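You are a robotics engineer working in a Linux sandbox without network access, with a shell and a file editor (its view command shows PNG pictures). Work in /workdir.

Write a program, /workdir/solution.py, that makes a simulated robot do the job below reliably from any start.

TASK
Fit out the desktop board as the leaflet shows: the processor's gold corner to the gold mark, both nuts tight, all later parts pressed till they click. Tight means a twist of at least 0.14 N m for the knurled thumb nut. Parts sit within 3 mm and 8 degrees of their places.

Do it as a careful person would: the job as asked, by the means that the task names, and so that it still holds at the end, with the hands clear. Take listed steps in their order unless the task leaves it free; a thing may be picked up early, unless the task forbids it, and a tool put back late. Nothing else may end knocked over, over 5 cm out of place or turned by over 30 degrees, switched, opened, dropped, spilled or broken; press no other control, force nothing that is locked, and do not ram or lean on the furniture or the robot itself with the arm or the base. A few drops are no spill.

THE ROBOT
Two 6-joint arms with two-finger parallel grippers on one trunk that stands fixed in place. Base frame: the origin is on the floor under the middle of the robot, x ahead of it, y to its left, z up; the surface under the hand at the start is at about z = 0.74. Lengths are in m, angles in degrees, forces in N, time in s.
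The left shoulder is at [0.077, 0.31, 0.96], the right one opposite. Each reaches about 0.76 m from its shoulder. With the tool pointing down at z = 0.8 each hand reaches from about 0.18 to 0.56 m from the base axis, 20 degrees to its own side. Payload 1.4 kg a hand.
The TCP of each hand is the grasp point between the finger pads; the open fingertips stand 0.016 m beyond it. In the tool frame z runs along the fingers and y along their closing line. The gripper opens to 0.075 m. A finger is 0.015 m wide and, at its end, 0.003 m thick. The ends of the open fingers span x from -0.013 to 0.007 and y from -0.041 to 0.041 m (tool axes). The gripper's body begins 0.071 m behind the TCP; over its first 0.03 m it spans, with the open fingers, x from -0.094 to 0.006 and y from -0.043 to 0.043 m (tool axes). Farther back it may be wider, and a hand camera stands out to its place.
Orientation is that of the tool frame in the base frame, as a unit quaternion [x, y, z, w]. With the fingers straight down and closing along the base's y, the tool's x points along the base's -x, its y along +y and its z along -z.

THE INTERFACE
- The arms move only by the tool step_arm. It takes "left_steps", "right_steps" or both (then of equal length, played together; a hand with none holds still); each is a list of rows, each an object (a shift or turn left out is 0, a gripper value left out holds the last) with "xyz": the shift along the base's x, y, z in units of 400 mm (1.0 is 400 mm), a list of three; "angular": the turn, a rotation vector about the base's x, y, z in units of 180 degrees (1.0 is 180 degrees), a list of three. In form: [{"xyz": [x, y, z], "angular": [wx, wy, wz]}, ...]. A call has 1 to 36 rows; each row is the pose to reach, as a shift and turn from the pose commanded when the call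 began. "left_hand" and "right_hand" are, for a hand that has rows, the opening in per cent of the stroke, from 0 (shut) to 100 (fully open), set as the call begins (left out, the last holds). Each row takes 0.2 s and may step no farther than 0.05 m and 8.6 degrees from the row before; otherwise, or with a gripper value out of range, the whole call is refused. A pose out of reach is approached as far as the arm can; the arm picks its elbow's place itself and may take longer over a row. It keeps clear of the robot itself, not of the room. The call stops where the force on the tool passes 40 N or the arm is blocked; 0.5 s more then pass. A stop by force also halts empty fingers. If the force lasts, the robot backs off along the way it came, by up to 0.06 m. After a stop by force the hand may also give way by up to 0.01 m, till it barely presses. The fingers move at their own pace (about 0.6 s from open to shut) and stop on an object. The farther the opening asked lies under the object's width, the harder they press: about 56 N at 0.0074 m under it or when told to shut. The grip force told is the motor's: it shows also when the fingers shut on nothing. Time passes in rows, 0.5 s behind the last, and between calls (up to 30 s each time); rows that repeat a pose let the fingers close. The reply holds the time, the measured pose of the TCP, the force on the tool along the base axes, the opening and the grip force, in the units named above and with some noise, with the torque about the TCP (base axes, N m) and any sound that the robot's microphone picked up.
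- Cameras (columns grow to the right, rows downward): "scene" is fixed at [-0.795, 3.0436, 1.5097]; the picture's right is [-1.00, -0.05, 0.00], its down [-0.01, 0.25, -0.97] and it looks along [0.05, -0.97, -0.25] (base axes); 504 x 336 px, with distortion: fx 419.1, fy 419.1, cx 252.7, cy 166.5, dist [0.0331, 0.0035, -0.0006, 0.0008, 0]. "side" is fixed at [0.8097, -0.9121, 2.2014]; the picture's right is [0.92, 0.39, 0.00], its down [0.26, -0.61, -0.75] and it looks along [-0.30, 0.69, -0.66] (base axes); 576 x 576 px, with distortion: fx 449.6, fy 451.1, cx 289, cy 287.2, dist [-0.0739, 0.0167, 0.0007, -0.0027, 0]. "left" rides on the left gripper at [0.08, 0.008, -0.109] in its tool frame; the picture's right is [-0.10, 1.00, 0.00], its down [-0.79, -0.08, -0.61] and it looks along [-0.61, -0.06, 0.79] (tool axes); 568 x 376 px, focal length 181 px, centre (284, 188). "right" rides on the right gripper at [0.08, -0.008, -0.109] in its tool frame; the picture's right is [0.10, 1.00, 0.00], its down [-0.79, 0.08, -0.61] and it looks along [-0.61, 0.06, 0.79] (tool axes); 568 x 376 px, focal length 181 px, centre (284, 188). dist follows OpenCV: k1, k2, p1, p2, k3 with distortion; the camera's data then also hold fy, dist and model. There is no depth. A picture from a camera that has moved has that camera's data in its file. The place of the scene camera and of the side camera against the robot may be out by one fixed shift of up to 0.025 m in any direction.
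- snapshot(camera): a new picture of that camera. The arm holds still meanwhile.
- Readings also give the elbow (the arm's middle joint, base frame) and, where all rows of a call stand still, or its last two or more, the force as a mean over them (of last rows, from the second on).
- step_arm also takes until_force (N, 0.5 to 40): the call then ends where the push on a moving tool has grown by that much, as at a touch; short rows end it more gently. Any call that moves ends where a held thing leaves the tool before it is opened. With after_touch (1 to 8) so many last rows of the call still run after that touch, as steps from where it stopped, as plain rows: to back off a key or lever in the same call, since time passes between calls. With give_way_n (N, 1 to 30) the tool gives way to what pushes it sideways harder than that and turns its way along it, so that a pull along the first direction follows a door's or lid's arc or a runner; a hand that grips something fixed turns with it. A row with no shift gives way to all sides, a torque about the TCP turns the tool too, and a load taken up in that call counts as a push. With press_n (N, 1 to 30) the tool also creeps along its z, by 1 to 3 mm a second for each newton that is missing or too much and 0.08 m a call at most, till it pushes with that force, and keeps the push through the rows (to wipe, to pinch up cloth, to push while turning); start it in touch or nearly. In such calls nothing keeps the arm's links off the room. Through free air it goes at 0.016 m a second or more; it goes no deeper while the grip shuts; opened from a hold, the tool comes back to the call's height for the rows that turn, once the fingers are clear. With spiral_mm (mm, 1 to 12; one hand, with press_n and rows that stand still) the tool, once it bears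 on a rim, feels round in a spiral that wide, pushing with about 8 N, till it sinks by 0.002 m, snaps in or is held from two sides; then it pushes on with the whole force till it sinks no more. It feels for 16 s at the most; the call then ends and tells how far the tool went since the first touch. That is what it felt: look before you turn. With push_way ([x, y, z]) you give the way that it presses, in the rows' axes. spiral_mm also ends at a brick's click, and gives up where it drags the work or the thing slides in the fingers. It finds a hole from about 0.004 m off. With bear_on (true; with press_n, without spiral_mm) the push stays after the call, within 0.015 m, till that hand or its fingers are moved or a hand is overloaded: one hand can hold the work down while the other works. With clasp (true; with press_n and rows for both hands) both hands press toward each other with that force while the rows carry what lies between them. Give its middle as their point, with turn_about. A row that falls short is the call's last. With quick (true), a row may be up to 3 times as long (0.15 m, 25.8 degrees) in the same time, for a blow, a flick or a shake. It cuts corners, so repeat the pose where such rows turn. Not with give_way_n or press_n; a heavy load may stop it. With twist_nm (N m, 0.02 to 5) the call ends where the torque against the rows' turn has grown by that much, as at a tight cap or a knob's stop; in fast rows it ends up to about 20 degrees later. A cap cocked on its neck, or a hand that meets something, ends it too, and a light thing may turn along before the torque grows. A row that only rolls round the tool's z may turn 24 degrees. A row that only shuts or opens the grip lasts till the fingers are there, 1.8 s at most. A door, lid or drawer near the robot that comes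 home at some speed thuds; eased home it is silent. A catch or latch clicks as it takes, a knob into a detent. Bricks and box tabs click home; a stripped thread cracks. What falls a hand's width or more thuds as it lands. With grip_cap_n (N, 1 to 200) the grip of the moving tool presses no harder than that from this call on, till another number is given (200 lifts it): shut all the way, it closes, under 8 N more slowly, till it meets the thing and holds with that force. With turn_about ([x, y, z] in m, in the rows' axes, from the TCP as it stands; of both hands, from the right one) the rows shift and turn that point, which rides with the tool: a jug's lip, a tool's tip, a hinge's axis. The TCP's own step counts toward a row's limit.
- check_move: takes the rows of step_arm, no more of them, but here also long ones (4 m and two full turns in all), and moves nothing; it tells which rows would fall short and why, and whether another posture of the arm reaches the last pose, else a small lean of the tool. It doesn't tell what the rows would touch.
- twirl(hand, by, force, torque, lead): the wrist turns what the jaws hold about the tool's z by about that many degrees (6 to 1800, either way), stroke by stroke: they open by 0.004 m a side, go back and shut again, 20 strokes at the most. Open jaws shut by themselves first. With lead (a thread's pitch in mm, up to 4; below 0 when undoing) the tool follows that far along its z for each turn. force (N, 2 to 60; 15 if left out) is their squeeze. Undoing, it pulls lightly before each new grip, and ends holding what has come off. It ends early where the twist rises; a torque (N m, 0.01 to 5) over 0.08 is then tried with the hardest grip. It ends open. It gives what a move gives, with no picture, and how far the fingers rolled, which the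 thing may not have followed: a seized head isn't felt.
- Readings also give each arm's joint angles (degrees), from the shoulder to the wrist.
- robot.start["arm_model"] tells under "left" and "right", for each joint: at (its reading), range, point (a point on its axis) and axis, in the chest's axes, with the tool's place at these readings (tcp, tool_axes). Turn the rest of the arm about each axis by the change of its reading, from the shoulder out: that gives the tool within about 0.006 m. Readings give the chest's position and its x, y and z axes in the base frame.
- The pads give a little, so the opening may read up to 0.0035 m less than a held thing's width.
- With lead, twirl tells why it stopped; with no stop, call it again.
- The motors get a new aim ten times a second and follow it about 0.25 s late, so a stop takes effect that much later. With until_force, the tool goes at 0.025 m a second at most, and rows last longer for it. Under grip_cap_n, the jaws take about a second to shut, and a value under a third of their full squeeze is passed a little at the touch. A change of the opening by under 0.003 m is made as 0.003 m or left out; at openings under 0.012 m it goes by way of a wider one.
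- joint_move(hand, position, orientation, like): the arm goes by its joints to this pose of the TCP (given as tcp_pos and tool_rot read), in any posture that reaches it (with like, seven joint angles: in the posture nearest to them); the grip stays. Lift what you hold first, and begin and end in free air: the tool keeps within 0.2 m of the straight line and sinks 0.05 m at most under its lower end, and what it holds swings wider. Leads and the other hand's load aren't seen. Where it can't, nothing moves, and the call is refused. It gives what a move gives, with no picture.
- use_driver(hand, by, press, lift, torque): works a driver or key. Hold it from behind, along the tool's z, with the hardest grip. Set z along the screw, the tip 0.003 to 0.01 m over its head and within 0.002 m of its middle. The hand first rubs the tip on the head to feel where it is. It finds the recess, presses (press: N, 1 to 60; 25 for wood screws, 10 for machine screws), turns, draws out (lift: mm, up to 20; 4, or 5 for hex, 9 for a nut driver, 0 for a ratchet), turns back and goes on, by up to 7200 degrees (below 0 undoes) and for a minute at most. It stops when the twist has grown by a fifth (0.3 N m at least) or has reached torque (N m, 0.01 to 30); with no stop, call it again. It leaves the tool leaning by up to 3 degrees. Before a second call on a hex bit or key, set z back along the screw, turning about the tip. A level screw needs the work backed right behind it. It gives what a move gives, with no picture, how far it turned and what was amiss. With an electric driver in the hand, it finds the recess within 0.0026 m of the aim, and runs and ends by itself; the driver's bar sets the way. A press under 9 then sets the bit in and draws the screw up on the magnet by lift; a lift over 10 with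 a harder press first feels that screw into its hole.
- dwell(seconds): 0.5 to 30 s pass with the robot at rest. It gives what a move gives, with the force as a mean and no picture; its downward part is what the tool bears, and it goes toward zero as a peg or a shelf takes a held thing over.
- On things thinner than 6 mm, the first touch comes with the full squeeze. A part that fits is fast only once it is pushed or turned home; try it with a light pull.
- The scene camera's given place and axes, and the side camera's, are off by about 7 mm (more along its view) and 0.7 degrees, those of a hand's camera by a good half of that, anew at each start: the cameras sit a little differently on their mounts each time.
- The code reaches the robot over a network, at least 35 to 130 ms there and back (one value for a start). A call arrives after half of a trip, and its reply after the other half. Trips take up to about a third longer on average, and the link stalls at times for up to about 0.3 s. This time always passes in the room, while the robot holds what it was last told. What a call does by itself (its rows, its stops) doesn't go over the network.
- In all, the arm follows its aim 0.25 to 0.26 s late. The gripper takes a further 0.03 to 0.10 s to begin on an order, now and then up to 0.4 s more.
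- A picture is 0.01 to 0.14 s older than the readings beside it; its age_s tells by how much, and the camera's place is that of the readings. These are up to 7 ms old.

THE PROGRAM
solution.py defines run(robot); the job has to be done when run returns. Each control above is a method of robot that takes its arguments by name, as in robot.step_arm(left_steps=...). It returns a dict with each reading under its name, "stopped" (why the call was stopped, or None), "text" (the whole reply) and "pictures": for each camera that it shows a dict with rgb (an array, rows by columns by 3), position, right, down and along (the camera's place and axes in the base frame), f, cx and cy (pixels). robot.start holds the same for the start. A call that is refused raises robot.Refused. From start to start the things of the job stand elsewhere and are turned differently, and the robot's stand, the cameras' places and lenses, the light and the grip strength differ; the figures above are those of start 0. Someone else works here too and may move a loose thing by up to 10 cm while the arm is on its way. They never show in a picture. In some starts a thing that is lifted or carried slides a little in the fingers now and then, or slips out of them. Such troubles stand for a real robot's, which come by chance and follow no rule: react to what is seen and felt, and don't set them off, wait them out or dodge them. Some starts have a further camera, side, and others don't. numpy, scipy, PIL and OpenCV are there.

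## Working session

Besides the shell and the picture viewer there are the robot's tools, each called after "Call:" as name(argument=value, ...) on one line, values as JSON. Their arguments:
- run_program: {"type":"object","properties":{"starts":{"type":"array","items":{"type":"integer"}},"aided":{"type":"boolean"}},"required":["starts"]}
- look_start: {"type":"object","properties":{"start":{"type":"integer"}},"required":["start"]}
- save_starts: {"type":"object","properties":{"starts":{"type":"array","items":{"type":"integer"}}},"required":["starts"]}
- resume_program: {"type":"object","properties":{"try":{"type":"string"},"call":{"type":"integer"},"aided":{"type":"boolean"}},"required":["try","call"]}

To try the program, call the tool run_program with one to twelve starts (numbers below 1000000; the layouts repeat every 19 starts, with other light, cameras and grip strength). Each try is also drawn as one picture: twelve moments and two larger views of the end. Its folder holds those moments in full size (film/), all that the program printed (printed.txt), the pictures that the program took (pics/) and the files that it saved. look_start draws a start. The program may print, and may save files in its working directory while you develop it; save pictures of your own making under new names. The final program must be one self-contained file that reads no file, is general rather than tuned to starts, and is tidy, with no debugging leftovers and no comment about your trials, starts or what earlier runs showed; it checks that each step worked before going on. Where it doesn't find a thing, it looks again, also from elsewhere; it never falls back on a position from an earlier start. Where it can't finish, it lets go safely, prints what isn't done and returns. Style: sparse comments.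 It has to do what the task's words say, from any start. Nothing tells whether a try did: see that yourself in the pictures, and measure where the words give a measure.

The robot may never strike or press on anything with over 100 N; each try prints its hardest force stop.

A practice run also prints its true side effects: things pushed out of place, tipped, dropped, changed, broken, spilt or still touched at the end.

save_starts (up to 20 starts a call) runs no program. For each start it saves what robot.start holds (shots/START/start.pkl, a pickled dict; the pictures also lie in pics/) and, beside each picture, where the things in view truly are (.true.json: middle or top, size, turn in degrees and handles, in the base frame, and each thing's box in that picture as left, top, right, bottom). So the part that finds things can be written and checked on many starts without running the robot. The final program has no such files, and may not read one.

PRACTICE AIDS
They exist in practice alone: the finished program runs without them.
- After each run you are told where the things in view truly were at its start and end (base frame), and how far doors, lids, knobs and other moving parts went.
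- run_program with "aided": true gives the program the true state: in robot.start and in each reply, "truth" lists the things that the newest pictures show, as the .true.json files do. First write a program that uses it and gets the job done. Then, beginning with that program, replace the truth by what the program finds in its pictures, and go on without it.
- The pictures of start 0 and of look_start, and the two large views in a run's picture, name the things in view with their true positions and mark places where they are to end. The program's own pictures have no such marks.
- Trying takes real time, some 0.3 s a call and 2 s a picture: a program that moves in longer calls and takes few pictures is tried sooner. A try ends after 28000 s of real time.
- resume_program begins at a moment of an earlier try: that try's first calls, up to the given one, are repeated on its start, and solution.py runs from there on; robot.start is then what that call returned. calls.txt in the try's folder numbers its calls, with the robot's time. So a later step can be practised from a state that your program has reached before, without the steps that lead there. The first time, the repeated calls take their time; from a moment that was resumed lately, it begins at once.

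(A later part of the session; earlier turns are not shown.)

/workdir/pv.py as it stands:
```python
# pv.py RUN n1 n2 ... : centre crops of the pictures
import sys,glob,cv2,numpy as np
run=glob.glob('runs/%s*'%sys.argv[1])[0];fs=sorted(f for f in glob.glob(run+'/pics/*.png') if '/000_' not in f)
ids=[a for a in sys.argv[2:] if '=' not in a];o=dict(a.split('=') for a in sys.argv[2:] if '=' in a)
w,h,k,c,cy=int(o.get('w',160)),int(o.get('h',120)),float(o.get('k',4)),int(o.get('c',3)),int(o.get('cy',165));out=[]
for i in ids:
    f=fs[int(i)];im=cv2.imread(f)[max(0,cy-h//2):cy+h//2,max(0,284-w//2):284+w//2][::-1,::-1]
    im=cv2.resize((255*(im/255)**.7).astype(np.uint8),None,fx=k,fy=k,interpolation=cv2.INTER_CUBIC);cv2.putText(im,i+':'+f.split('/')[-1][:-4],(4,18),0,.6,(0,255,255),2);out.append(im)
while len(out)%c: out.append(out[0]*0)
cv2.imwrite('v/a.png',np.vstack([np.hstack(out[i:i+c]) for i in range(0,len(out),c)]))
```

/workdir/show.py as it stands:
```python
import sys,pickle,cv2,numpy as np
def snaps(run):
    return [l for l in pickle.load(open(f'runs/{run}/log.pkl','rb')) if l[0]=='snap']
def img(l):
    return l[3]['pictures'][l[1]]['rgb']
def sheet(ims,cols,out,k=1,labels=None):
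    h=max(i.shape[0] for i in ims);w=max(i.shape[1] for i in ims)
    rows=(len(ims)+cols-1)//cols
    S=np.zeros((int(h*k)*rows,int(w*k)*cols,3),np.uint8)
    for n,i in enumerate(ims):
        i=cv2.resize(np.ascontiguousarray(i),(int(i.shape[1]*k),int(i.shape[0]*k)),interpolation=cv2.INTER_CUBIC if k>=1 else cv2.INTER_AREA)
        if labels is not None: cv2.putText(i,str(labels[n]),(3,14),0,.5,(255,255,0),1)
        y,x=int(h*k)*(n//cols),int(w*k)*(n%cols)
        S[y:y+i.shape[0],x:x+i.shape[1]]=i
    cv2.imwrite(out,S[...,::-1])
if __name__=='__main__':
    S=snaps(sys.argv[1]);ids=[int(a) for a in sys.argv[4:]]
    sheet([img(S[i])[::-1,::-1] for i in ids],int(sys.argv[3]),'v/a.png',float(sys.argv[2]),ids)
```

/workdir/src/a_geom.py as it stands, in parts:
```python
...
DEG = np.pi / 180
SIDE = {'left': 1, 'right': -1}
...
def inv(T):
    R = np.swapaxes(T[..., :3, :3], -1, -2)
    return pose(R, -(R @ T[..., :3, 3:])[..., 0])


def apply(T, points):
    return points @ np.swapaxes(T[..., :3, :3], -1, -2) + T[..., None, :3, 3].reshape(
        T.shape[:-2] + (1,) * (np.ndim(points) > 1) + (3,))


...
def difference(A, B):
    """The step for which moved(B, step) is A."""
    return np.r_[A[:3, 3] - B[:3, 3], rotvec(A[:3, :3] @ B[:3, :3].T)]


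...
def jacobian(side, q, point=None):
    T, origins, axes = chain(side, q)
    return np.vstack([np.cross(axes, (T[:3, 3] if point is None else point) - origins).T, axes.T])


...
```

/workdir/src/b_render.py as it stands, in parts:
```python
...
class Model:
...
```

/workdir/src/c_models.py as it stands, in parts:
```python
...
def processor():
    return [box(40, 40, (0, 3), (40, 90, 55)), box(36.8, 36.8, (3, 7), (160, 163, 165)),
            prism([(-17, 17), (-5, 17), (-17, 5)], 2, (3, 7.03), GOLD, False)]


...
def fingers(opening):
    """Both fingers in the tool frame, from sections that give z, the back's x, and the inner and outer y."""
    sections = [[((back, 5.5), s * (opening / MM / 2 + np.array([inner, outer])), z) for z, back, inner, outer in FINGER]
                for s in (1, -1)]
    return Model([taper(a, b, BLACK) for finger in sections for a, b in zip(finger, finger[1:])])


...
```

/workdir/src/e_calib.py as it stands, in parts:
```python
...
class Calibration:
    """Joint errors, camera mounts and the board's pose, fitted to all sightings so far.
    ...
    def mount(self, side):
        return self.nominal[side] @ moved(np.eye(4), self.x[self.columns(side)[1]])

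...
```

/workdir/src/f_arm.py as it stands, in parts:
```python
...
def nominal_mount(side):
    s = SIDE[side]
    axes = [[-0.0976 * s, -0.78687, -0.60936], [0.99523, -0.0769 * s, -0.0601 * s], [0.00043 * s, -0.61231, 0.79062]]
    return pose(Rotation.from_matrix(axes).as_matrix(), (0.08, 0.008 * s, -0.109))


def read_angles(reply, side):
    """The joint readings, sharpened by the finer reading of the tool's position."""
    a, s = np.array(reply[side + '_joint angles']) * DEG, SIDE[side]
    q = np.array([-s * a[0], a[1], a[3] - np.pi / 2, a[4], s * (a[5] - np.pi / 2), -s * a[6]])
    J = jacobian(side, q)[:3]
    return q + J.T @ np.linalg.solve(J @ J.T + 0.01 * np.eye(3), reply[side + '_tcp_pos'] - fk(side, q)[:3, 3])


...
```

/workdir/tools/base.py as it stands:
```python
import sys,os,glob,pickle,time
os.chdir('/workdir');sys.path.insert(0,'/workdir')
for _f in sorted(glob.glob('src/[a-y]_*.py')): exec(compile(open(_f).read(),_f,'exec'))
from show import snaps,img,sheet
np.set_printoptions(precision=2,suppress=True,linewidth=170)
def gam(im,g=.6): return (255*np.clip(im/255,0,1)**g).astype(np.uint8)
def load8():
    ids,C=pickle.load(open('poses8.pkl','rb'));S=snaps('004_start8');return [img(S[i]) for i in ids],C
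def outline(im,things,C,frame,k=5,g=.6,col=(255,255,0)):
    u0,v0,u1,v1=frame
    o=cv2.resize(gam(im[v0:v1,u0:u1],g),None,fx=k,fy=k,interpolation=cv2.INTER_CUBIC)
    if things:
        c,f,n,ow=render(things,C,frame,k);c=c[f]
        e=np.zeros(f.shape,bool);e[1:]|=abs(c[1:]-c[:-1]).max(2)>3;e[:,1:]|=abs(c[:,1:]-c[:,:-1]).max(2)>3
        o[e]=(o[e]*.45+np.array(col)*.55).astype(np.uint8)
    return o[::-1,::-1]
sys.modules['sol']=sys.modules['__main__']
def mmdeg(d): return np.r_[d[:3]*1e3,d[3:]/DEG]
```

```bash
cd /workdir && tail -n +8 runs/009_start8/printed.txt | cut -c1-200
```

```text
cpu [ 316.58 -257.99  753.03] [ 0.03 -0.02  5.23] 0.9672043011309505 190.07667135269116
cpu [ 316.66 -257.74  752.22] [-0.    0.02  5.79] 0.9214443610347695 218.7428787499931
    approach [[0.9, 0.2]] rot [ 0.3 -0.5 -0.5] height 8.2
at grasp [-0.27  3.35 -1.47  0.05 -0.06  0.19] [-0.85 -3.4  -1.52  0.04  0.01 -0.61] 0.9573200084092407
    grip 0.0388 51.6
inhand [  0.64  -0.15  -4.98  -0.55 -10.56  -0.23] sh 0.72
inhand [-0.58 -0.32  3.14  0.16  4.89  0.46] sh 0.68 [-0.56 -1.92 -3.1  -5.63 -0.32 -0.37]
26  >> high [-1.97 -2.75 68.38 -4.37  0.12 -0.25] F [-11.6 -10.2  -1.5] inhand [ 0.4  -0.08  0.47  0.09  4.38  0.03] sh 0.82
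saved held 26
=== trial (0, 0)
    approach [[-0.6, -0.3]] rot [0.3 0.2 0.1] height 11.8
28  >> hover [ 3.46 -0.11 14.75 -1.58 -0.91 -0.44] F [ 1.1 -1.   2.5] inhand [0.22 0.09 0.02 0.06 2.61 0.15] sh 0.93
   dq [ 0.26  0.02  2.7  -2.72 -0.01  0.26]
    fine [0 0 0 1 1 0] [ 0.07  0.06  0.01 -0.05 -0.    0.  ] [ 0.16 -0.57]
    fine [0 0 0 0 1 0] [ 0.07  0.02 -0.67  0.18 -0.13  0.  ] [-1.34 -1.25]
    fine [0 0 0 1 0 0] [ 0.06 -0.04 -0.01 -0.07  0.17  0.  ] [ 0.24 -1.11]
    fine [0 0 0 1 1 0] [-0.09  0.   -0.    0.02  0.13  0.  ] [-0.11  0.29]
33  >> hover2 [ 1.43  2.95 11.07 -1.8  -0.4  -0.55] F [-1.5 -0.3 -0.4] inhand [ 0.19  0.03 -0.21  0.07  1.28  0.11] sh 0.94
35  >> down [-0.57  1.47  5.15 -2.4   0.2  -0.49] F [0.7 1.2 1.9] inhand [ 0.17 -0.04 -0.16 -0.03  0.18 -0.01] sh 0.83
37  >> press [-1.42  0.41  3.19 -1.3   0.44 -0.66] F [ 2.8  2.2 13.5] inhand [ 0.49  0.03 -0.24 -0.06 -1.23  0.13] sh 0.79
=== trial (0, 0)
    approach [[-0.1, 1.6]] rot [ 0.4 -0.1 -0.3] height 8.8
40  >> hover [ 4.43  2.22 11.98 -0.47 -0.99 -0.53] F [-1.5 -2.   2.7] inhand [-0.15 -0.09 -0.24  0.01  1.4  -0.02] sh 0.90
   dq [ 0.11 -0.75  3.56 -2.82 -0.01  0.11]
    fine [0 0 0 1 1 0] [-0.01 -0.22  0.03  0.19  0.1   0.01] [0.92 0.41]
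    fine [0 0 0 1 0 0] [ 0.06 -0.01 -0.05 -0.24  0.19 -0.  ] [-0.46 -1.77]
    fine [0 0 0 1 1 0] [-0.02 -0.04  0.04 -0.41  0.14  0.01] [-1.25 -1.3 ]
    fine [0 0 0 1 1 0] [ 0.04  0.01 -0.03 -0.22 -0.1  -0.  ] [-0.89 -0.66]
    fine [0 0 0 1 0 0] [-0.03  0.   -0.12 -0.16  0.09 -0.  ] [-0.94 -0.8 ]
46  >> hover2 [ 0.12  1.88  9.78 -0.86 -0.08 -0.46] F [-1.  -1.2 -0.5] inhand [ 0.04 -0.01 -0.18  0.1   0.3   0.01] sh 0.88
48  >> down [ 0.13  1.81  9.8  -1.   -0.18 -0.52] F [0.3 0.  1.6] inhand [ 0.1   0.   -0.15  0.08  0.13  0.05] sh 0.89
50  >> press [-3.08 -0.64  3.3  -0.99  0.66 -0.64] F [ 3.2  2.6 12.5] inhand [ 0.26 -0.02  0.26 -0.11 -0.47  0.13] sh 0.82
=== trial (0.8, 0)
    approach [[1.4, 0.8]] rot [ 0.2 -0.1 -0. ] height 7.9
53  >> hover [ 6.    2.26 11.67 -1.   -1.24  0.06] F [-2.3 -2.9  1.7] inhand [-0.24 -0.03 -0.1   0.11  1.75 -0.19] sh 0.91
   dq [ 0.16 -0.92  3.83 -2.92 -0.01  0.16]
    fine [0 0 0 1 1 0] [0.05 0.06 0.02 0.21 0.05 0.1 ] [1.25 0.14]
    fine [0 0 0 1 1 0] [ 0.03 -0.02  0.02  0.29  0.17  0.  ] [1.58 0.15]
    fine [0 0 0 1 1 0] [-0.03  0.   -0.1  -0.3  -0.02  0.  ] [-1.61 -0.81]
    fine [0 0 0 1 1 0] [-0.    0.01 -0.01 -0.01  0.01 -0.  ] [-0.09 -0.06]
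58  >> hover2 [ 2.76  2.93 11.05 -1.25 -0.36  0.02] F [-0.3 -0.2  0.7] inhand [ 0.07  0.02 -0.08 -0.01  0.53  0.1 ] sh 0.92
60  >> down [ 2.73  2.95 11.07 -1.39 -0.34 -0.06] F [-2.2 -0.9  1.5] inhand [ 0.07 -0.   -0.09 -0.    0.19  0.08] sh 0.92
62  >> press [ 0.08  0.08  3.75  0.61  0.5  -0.14] F [ 3.3  2.9 12.3] inhand [ 0.86 -0.07 -0.5  -0.12 -2.59  0.05] sh 0.79
=== trial (0, -0.8)
    approach [[-0.2, 0.0]] rot [0.3 0.  0. ] height 11.6
65  >> hover [ 4.76  2.1  15.66 -0.76 -1.37  0.04] F [ 0.3 -0.5  2.2] inhand [-0.68 -0.08  0.06  0.06  1.89 -0.17] sh 0.90
   dq [ 0.08 -0.58  4.11 -3.53 -0.01  0.08]
    fine [0 0 0 1 1 0] [ 0.03  0.06 -0.22  0.41  0.01  0.  ] [0.93 0.36]
    fine [0 0 0 1 1 0] [ 0.02  0.03 -0.08 -0.78  0.09  0.  ] [-2.94 -2.73]
    fine [0 0 0 1 1 0] [ 0.05  0.02 -0.   -0.37  0.06  0.  ] [-1.06 -1.52]
    fine [0 0 0 1 1 0] [-0.06 -0.04  0.02  0.37  0.17 -0.01] [1.47 1.01]
    fine [0 0 0 1 0 0] [ 0.01  0.02  0.01 -0.11  0.12  0.  ] [-0.13 -0.68]
71  >> hover2 [ 2.64  2.32 14.07 -1.02 -0.97  0.03] F [ 0.  -0.1  0.2] inhand [-0.1   0.05  0.07  0.07  0.32  0.07] sh 0.89
73  >> down [ 2.27  2.08 11.57 -1.22 -0.9  -0.01] F [-1.5 -1.4  2. ] inhand [0.04 0.07 0.02 0.09 0.1  0.04] sh 0.88
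75  >> press [-0.29 -0.51  3.65 -0.11 -0.12  0.21] F [ 3.8  3.2 11.2] inhand [ 0.64 -0.12 -0.23 -0.07 -1.71 -0.16] sh 0.79
=== trial (-1.5, 0)
    approach [[1.6, 1.7]] rot [ 0.2 -0.2  0.2] height 11.0
78  >> hover [ 4.63  4.38 14.69 -1.09 -1.54  0.18] F [1.5 0.1 2.1] inhand [-0.51  0.01  0.11  0.12  2.03 -0.12] sh 0.88
   dq [ 0.04 -1.23  5.13 -3.91 -0.    0.04]
    fine [0 0 0 1 1 0] [ 0.07  0.12 -0.04 -0.25  0.02 -0.  ] [-0.72 -1.32]
    fine [0 0 0 1 1 0] [-0.02 -0.02 -0.49  0.04  0.09  0.  ] [-1.47 -1.23]
    fine [0 0 0 1 0 0] [ 0.05 -0.02  0.02 -0.27  0.12  0.  ] [-0.53 -1.33]
    fine [0 0 0 1 1 0] [ 0.02  0.    0.03  0.07 -0.05 -0.01] [0.37 0.25]
    fine [0 0 0 1 0 0] [0.02 0.01 0.   0.1  0.11 0.  ] [ 0.64 -0.19]
84  >> hover2 [ 0.75  3.62 12.33 -1.31 -0.74  0.12] F [-0.2 -1.2  0.7] inhand [-0.07  0.02  0.03  0.01  0.16  0.09] sh 0.87
86  >> down [ 0.93  3.85 12.17 -1.21 -0.83  0.09] F [0.7 0.8 0.6] inhand [-0.03  0.    0.04  0.03 -0.06  0.04] sh 0.88
88  >> press [-1.87  1.93  3.98 -2.75  0.12  0.01] F [ 0.  -0.1 11.6] inhand [-0.11  0.    0.16 -0.1   0.97  0.12] sh 0.88
=== trial (0, 1.5)
    approach [[0.7, 1.7]] rot [ 0.3 -0.1  0. ] height 11.1
91  >> hover [ 5.75  4.99 14.49  0.94 -1.45  0.07] F [ 1.  -0.3  2.7] inhand [ 0.05 -0.01 -0.04  0.02  0.09 -0.17] sh 0.88
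   dq [ 0.08 -0.86  4.38 -3.53 -0.01  0.08]
    fine [0 0 0 1 1 0] [ 0.1   0.03 -0.02 -0.15  0.04  0.1 ] [ 0.01 -1.28]
    fine [0 0 0 1 1 0] [ 0.08 -0.   -0.05 -0.08  0.02  0.01] [-0.07 -0.96]
    fine [0 0 0 1 1 0] [ 0.   -0.01  0.    0.28  0.03 -0.01] [1.1  0.64]
    fine [0 0 0 1 0 0] [-0.03  0.01 -0.01 -0.33  0.13  0.01] [-1.18 -1.05]
    fine [0 0 0 1 0 0] [-0.02 -0.03  0.05  0.12  0.05 -0.01] [0.57 0.46]
97  >> hover2 [ 2.6   6.05 13.73  1.29 -0.62  0.17] F [-0.9 -0.2 -0.5] inhand [ 0.07 -0.01 -0.06 -0.05  0.02  0.01] sh 0.88
99  >> down [ 2.9   6.17 13.78  1.26 -0.64  0.19] F [-3.4 -2.8  0.4] inhand [ 0.08  0.02 -0.08 -0.01  0.09 -0.01] sh 0.88
101  >> press [0.04 4.16 5.53 0.52 0.27 0.12] F [ 1.2  0.6 11.8] inhand [-0.06 -0.03  0.02 -0.06  0.14  0.05] sh 0.89
=== trial (1, 1)
    approach [[0.5, 1.1]] rot [-0.   0.1 -0. ] height 8.6
104  >> hover [ 5.69  3.78 11.88  0.6  -0.94 -0.03] F [ 1.5 -0.9  2. ] inhand [ 0.13  0.   -0.02 -0.02  0.03 -0.03] sh 0.86
   dq [ 0.07 -0.73  3.51 -2.79 -0.01  0.07]
    fine [0 0 0 1 1 0] [ 0.06  0.04 -0.19 -0.08  0.06  0.1 ] [-0.47 -1.27]
    fine [0 0 0 1 1 0] [0.06 0.01 0.01 0.27 0.06 0.  ] [1.39 0.17]
    fine [0 0 0 1 1 0] [-0.04  0.03 -0.03 -0.07  0.09 -0.01] [-0.4  -0.28]
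    fine [0 0 0 1 0 0] [ 0.   -0.03 -0.11  0.9   0.1   0.  ] [3.15 1.82]
    fine [0 0 0 1 1 0] [-0.03  0.   -0.11 -0.22 -0.01 -0.  ] [-1.35 -0.66]
110  >> hover2 [0.93 2.49 9.95 0.43 0.02 0.04] F [-1.8 -1.9 -0.1] inhand [-0.08  0.05  0.    0.04 -0.07 -0.  ] sh 0.89
112  >> down [ 0.22  1.94  7.67  0.43  0.26 -0.04] F [-4.3 -3.3  0.6] inhand [ 0.09  0.   -0.05 -0.03 -0.14  0.01] sh 0.88
114  >> press [-0.33  1.44  4.29 -0.49  0.49  0.09] F [ 0.8  1.1 13. ] inhand [-0.18 -0.08 -0.07 -0.06  0.69 -0.08] sh 0.87
=== trial (3, 0)
    approach [[-1.5, -0.8]] rot [ 0.1  0.1 -0. ] height 9.0
117  >> hover [ 5.64  1.04 12.42  1.21 -0.95 -0.19] F [ 1.4 -0.4  1.6] inhand [ 0.11  0.02  0.09 -0.04 -0.48  0.07] sh 0.90
   dq [ 0.09  0.08  2.09 -2.19 -0.01  0.09]
    fine [0 0 0 1 1 0] [ 0.1   0.07 -0.03 -0.33 -0.16  0.01] [-1.15 -1.16]
    fine [0 0 0 1 1 0] [-0.01 -0.02 -0.17  0.08  0.19 -0.01] [-0.07 -0.63]
    fine [0 0 0 1 1 0] [ 0.01 -0.01  0.02 -0.45 -0.05  0.01] [-1.66 -1.04]
    fine [0 0 0 1 0 0] [ 0.    0.05  0.01  0.25  0.07 -0.  ] [1.08 0.47]
    fine [0 0 0 1 0 0] [ 0.05 -0.04  0.03  0.01  0.09  0.01] [ 0.53 -0.44]
123  >> hover2 [ 4.95  2.79 11.1   1.67 -0.78 -0.16] F [ 1.8  0.2 -0.3] inhand [ 0.03  0.    0.04 -0.02  0.01  0.04] sh 0.88
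125  >> down [ 3.12  1.72  5.77  1.32 -0.24 -0.15] F [-0.8 -1.4  1.7] inhand [-0.23  0.03  0.04 -0.02  0.   -0.02] sh 0.82
   !! 126 the right tool went since the first touch: [0.0006, 0.0002, -0.0011]
time 18.599999999999994
127  >> spiral [ 3.56  2.32  4.13 -0.31 -0.39 -0.49] F [ 5.4  6.3 12.2] inhand [-0.37  0.06  0.27  0.01  1.82  0.13] sh 0.86
lifted [-10.59 -12.36 -49.07  -1.82   2.87   0.37]
resync [  1.01  -0.97 -16.67  -0.3    0.68   0.32]
=== trial (-2, -2)
    approach [[-0.3, 0.5]] rot [ 0.1  0.  -0.3] height 9.8
132  >> hover [ 1.91  0.48 13.22  0.25 -0.96 -0.53] F [-0.4 -0.9  1.8] inhand [ 0.12  0.02  0.11 -0.1   0.56  0.12] sh 0.92
   dq [ 0.04 -0.24  2.93 -2.69 -0.01  0.04]
    fine [0 0 0 1 1 0] [ 0.07  0.07  0.01 -0.52  0.09  0.  ] [-1.45 -2.  ]
    fine [0 0 0 1 1 0] [ 0.08 -0.02 -0.01 -0.02 -0.05 -0.  ] [ 0.17 -0.51]
    fine [0 0 0 0 1 0] [-0.01 -0.01 -0.01 -0.03  0.06 -0.  ] [-0.1  -0.17]
136  >> hover2 [ 0.41  1.17 12.9   0.31 -0.58 -0.45] F [-3.8 -1.8 -0.9] inhand [ 0.01  0.01  0.02 -0.02  0.15 -0.04] sh 0.91
138  >> down [-1.47 -0.02  7.49  0.08  0.06 -0.45] F [-2.4 -1.6  1.4] inhand [-0.08 -0.05 -0.03 -0.05 -0.14  0.02] sh 0.89
   !! 139 the right tool went since the first touch: [0.0006, -0.0006, -0.0008]
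time 18.900000000000034
140  >> spiral [-1.36 -0.9   3.2   0.87 -1.63 -0.28] F [ 3.9  5.6 10. ] inhand [ 0.19  0.08  0.5  -0.16  0.68  0.21] sh 0.88
lifted [-15.77 -15.74 -47.52  -2.77   4.07  -0.27]
resync [ -2.68  -4.07 -19.81  -0.91   1.5   -0.  ]
=== trial (2, -3)
    approach [[0.8, -0.6]] rot [ 0.3 -0.3  0.1] height 11.5
145  >> hover [ 7.68 -0.97 14.97 -1.3  -1.49 -0.01] F [1.  0.6 3.1] inhand [-0.54 -0.02  0.12 -0.09  2.32 -0.01] sh 0.88
   dq [ 0.2  -0.37  3.6  -3.26 -0.03  0.2 ]
    fine [0 0 0 1 1 0] [ 0.11  0.03  0.01 -0.27  0.21  0.1 ] [-0.01 -2.01]
    fine [0 0 0 1 1 0] [ 0.01  0.01  0.02 -0.73  0.02  0.  ] [-2.57 -1.88]
    fine [0 0 0 1 0 0] [ 0.01  0.   -0.03  0.25  0.15 -0.  ] [1.12 0.05]
    fine [0 0 0 1 1 0] [ 0.06 -0.    0.02  0.04 -0.03  0.  ] [ 0.45 -0.14]
    fine [0 0 0 1 1 0] [ 0.09  0.01 -0.01 -0.45 -0.19 -0.  ] [-1.65 -1.23]
151  >> hover2 [ 2.4   0.36 14.56 -1.25 -0.05  0.05] F [-3.3 -1.6  0.1] inhand [-0.07  0.06 -0.03 -0.07  0.51  0.13] sh 0.93
153  >> down [ 1.82 -0.13 12.11 -1.7   0.21  0.08] F [-1.1 -0.5  3.1] inhand [ 0.07 -0.   -0.02 -0.03  0.28 -0.03] sh 0.93
   !! 154 the right tool went since the first touch: [0.0002, 0.0, 0.0003]
time 18.80000000000001
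155  >> spiral [ 1.17 -0.79  4.17  2.92  0.09  0.23] F [ 3.9  4.7 10.3] inhand [ 0.56  0.13  0.06 -0.06 -3.02  0.26] sh 0.89
lifted [ -9.03 -16.15 -47.7   -1.95   3.04   0.03]
resync [  1.06  -3.65 -17.92  -0.54   0.94   0.22]
=== trial (-1, 1)
    approach [[2.8, 2.0], [-0.2, -1.2]] rot [-0. -0.  0.] height 9.9
161  >> hover [ 2.29  2.92 12.9  -1.78 -1.13  0.07] F [ 0.2 -0.2 -0.2] inhand [-0.52 -0.05 -0.1  -0.    2.47 -0.16] sh 0.91
   dq [ 0.05 -0.03  2.46 -2.43 -0.01  0.05]
    fine [0 0 0 0 1 0] [-0.02  0.   -0.01 -0.02  0.22 -0.  ] [ 0.18 -0.52]
    fine [0 0 0 0 1 0] [ 0.01 -0.03 -0.26 -0.02  0.06  0.  ] [-0.86 -0.94]
    fine [0 0 0 1 1 0] [ 0.02 -0.01  0.03 -0.39 -0.1  -0.  ] [-1.39 -0.78]
    fine [0 0 0 1 0 0] [ 0.06  0.01 -0.02  0.12 -0.06 -0.01] [ 0.51 -0.02]
    fine [0 0 0 1 1 0] [-0.04 -0.    0.03  0.12  0.11  0.01] [0.56 0.37]
167  >> hover2 [ 2.69  4.17 11.73 -1.85 -1.24  0.24] F [2.5 2.1 0.1] inhand [-0.06 -0.03  0.03 -0.01  0.37 -0.12] sh 0.90
169  >> down [ 0.37  2.7   4.49 -2.17 -0.58  0.35] F [-3.9 -2.4  1.5] inhand [ 0.1   0.01 -0.19 -0.03 -0.09 -0.1 ] sh 0.91
   !! 170 the right tool went since the first touch: [0.0001, 0.0004, -0.0002]
time 18.5
171  >> spiral [ 0.29  2.74  4.28 -2.8  -0.29  0.79] F [ 4.7  4.1 11.9] inhand [ 0.12  0.01 -0.12 -0.02  0.05  0.05] sh 0.90
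lifted [ -7.    -4.79 -46.26  -1.83   1.74   0.12]
resync [ -2.1   -1.42 -18.85  -1.1    0.86   0.1 ]
saved state 174
```

```bash
cd /workdir && cat > t26.py <<'E'
exec(open('tools/base.py').read());exec(open('xlib.py').read())
V,M,LOG,c=pickle.load(open('runs/007_start8/log.pkl','rb'))
cal=Calibration({s:nominal_mount(s) for s in SIDE});cal.__dict__.update(c);m7=cal.mount('right')
for d in V[28:32]+V[33:]:
    T=inv(d['T'])@d['camera']@inv(m7);print('007',(T[:3,3]*1e3).round(1),d['force'],'tip low %.1f'%(apply(T,fingers(0).corners)[:,2].min()*1e3))
L=pickle.load(open('runs/009_start8/state.pkl','rb'));V9,LOG9=pickle.load(open('runs/009_start8/log.pkl','rb'));m9=L.cal.mount('right');print(m7[:3,3]*1e3,m9[:3,3]*1e3,mmdeg(difference(m9,m7)))
for d in V9:
    if d['tag'] in('press','spiral'):
        T=inv(d['board'])@d['camera']@inv(m7);P=inv(d['board'])@d['tool']@d['held'];c=apply(P,Model(processor()).corners[:4])[:,2]*1e3-3
        print('009',d['tag'],(T[:3,3]*1e3).round(1),'tip low %.1f'%(apply(T,fingers(.039).corners)[:,2].min()*1e3),c.round(1))
R={tuple(np.round(read_angles(r,'right'),6)):r for n,name,kw,r in LOG if name=='step_arm'}
A=[]
for s,q0,aim,q,f in M[1:29]:
    r=R[tuple(np.round(q,6))];tau=jacobian('right',q).T@np.r_[r['right_ft_force'],r['right_ft_torque']];A.append(np.r_[(aim-q)/DEG,tau])
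A=np.array(A)
for j in range(6):
    p=np.polyfit(A[:,j],A[:,6+j],1);print(j,p,np.std(A[:,6+j]-np.polyval(p,A[:,j])),np.corrcoef(A[:,j],A[:,6+j])[0,1])
print(A[:10])
E
python3 t26.py; python3 pv.py 009 7 8 9 10 15 23
```

```text
007 [-40.  -17.5  27.2] [0.4 0.7 3.1] tip low 12.3
007 [-40.  -17.3  18.2] [ 1.8 -0.2  5.1] tip low 3.3
007 [-40.  -17.3  18.2] [-5.  -3.6  9.1] tip low 3.3
007 [63.  44.1 55.8] [1.1 0.  2.3] tip low 41.2
007 [63.8 43.9 16.6] [-2.8 -1.   4.2] tip low 2.0
007 [63.9 44.  16.5] [-7.  -4.9 10.5] tip low 1.9
007 [64.6 43.5 16.6] [-20.4 -11.9  20.3] tip low 2.0
[  83.66   -9.71 -113.53] [  83.4    -9.67 -113.35] [-0.27  0.04  0.18  0.    0.13  0.09]
009 press [-49.7 -16.3  18.9] tip low 4.2 [4.  3.7 1.9 2.2]
009 press [-51.4 -17.5  18.7] tip low 3.7 [4.3 3.9 2.9 3.2]
009 press [-48.4 -16.3  18.4] tip low 3.4 [4.1 3.9 2.5 2.7]
009 press [-48.9 -17.   18.2] tip low 3.3 [4.  4.2 2.9 2.8]
009 press [-50.4 -15.4  18.8] tip low 3.8 [4.8 4.7 3.5 3.5]
009 press [-48.5 -13.8  20. ] tip low 4.8 [5.4 5.2 5.7 5.8]
009 press [-48.9 -16.4  18.7] tip low 3.4 [4.3 4.  4.1 4.4]
009 spiral [-45.1 -16.4  18.8] tip low 3.4 [3.7 4.  5.  4.7]
009 spiral [-50.3 -20.   18.3] tip low 2.1 [2.6 3.8 4.9 3.6]
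009 spiral [-47.2 -20.3  19.3] tip low 3.5 [4.4 4.4 4.4 4.3]
009 spiral [-48.2 -16.4  19.2] tip low 3.4 [5.  5.3 3.3 3.1]
0 [-0.53 -0.02] 0.5393445292170389 -0.3093657615979395
1 [0.72 0.22] 0.8560609814025801 0.7464948017016179
2 [-2.03 -0.  ] 1.1493502276854333 -0.9066500247691951
3 [1.43 0.71] 1.494429613989034 0.7126346579970976
4 [-0.04  0.04] 0.19946044034688967 -0.20876434659124346
5 [-0.09  0.03] 0.23234950856300765 -0.3531487949088319
[[-0.42 -1.55  1.18 -1.54 -0.66 -0.94  0.57 -0.68 -2.56 -1.88  0.32  0.17]
 [ 0.1   1.57 -1.66  1.3   0.74 -0.74  0.11  1.83  3.5   3.08  0.02  0.21]
 [ 0.   -1.38  0.95 -1.27  0.95 -0.97 -0.38 -0.24 -2.15 -1.69 -0.19 -0.2 ]
 [-0.01  1.15 -1.08  0.61 -0.9   1.15 -0.11  1.5   3.39  2.71  0.01 -0.21]
 [ 0.38  1.18  0.81  0.47  0.67  1.47  0.25 -0.48  0.06  0.33  0.02 -0.15]
 [-0.52 -1.54  1.43 -1.3  -0.44 -1.28  0.13 -0.99 -2.64 -1.99  0.22  0.34]
 [ 0.48 -1.25  1.03 -1.44 -1.13 -1.19  0.07 -0.39 -2.13 -1.58  0.13  0.14]
 [-0.41  1.32 -1.53  0.68  1.27  0.97  1.48  1.08  2.98  2.04  0.3  -0.36]
 [ 0.19  1.32 -1.18  1.02 -0.7  -1.2   0.26  2.05  3.16  3.14  0.21  0.15]
 [-0.53 -1.28  1.16 -1.23 -0.69  1.03  0.08 -0.79 -2.46 -1.68  0.15  0.24]]
```

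View /workdir/v/a.png

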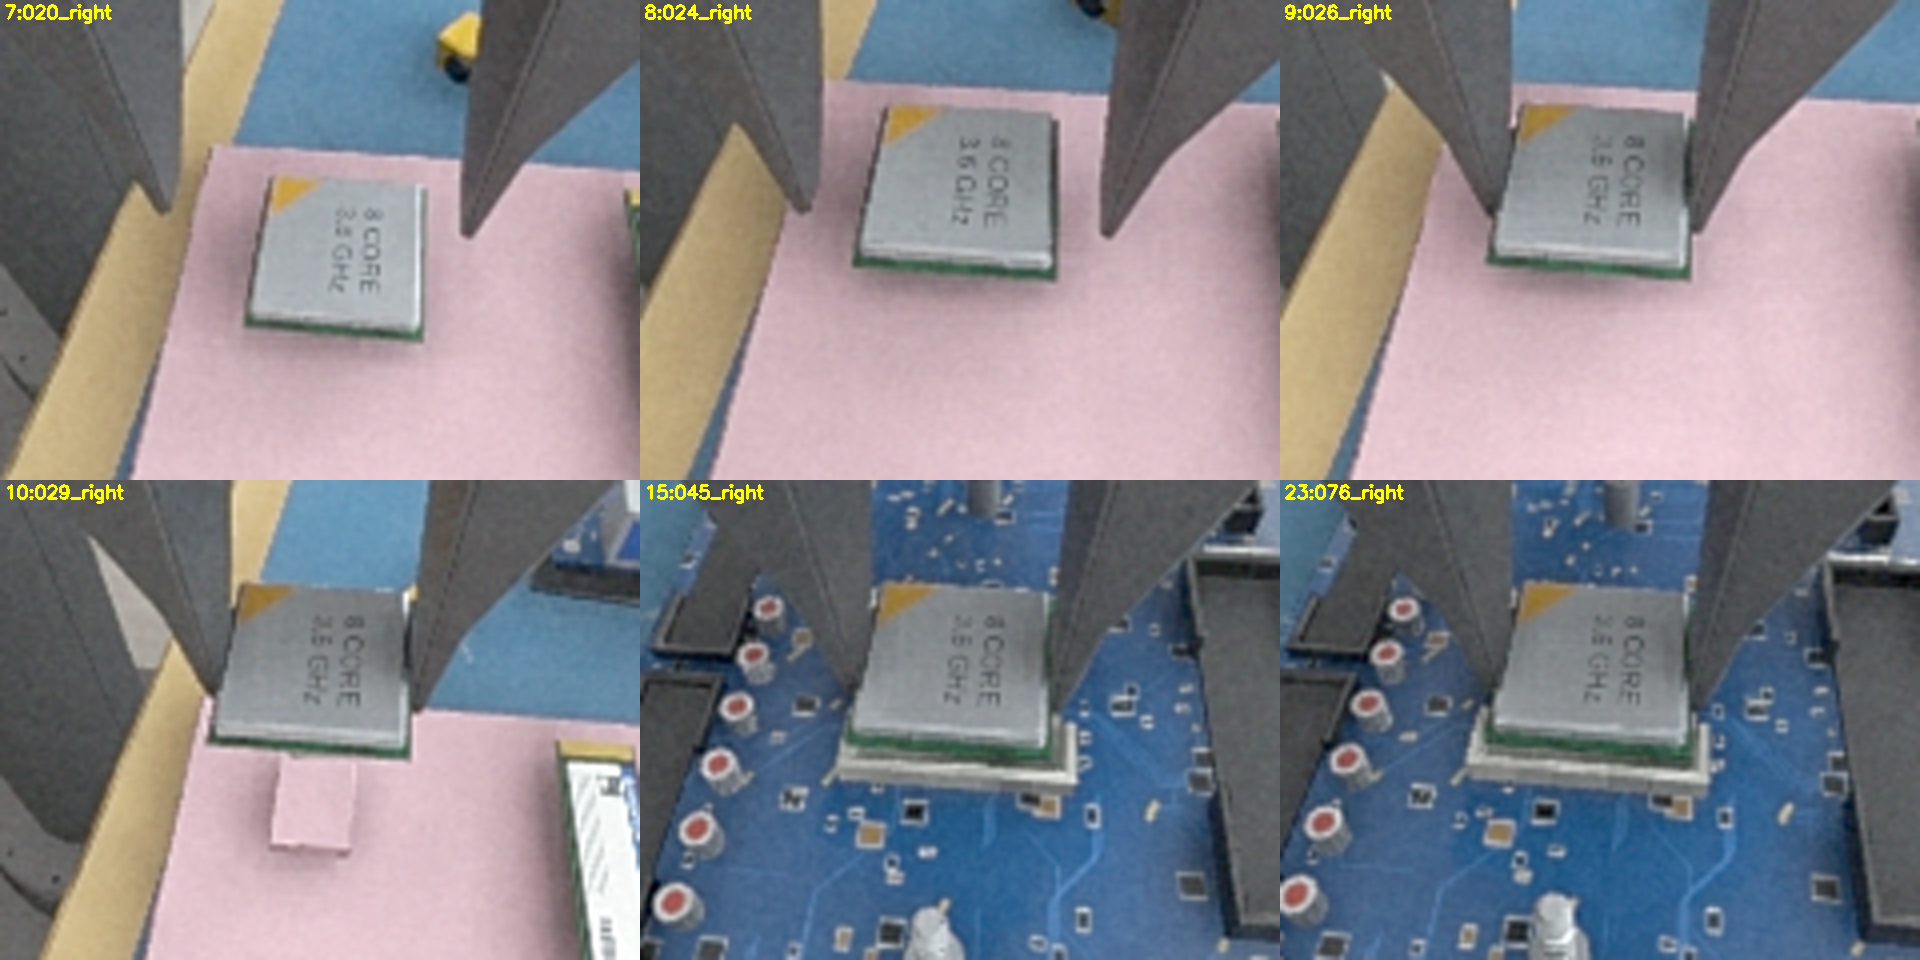

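```bash
cd /workdir; ls; wc -l src/*.py xlib.py x2.py
```

```text
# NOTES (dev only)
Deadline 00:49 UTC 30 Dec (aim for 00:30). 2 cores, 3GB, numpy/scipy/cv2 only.
__pycache__
dev
kin8.pkl
look.py
mk.sh
pics
poses8.pkl
pv.py
runs
sfm.py
sfm8.pkl
shots
show.py
solution.py
src
start0
t1.py
t10.py
t11.py
t12.py
t13.py
t14.py
t15.py
t16.py
t17.py
t18.py
t19.py
t2.py
t20.py
t21.py
t22.py
t23.py
t24.py
t25.py
t26.py
t3.py
t4.py
t5.py
t6.py
t7.py
t8.py
t9.py
tab.py
tools
v
vw.py
x1.py
x2.py
xlib.py
  151 src/a_geom.py
  130 src/b_render.py
  157 src/c_models.py
  156 src/d_track.py
  131 src/e_calib.py
   65 src/f_arm.py
   26 src/z_dev.py
   82 xlib.py
   39 x2.py
  937 total
```

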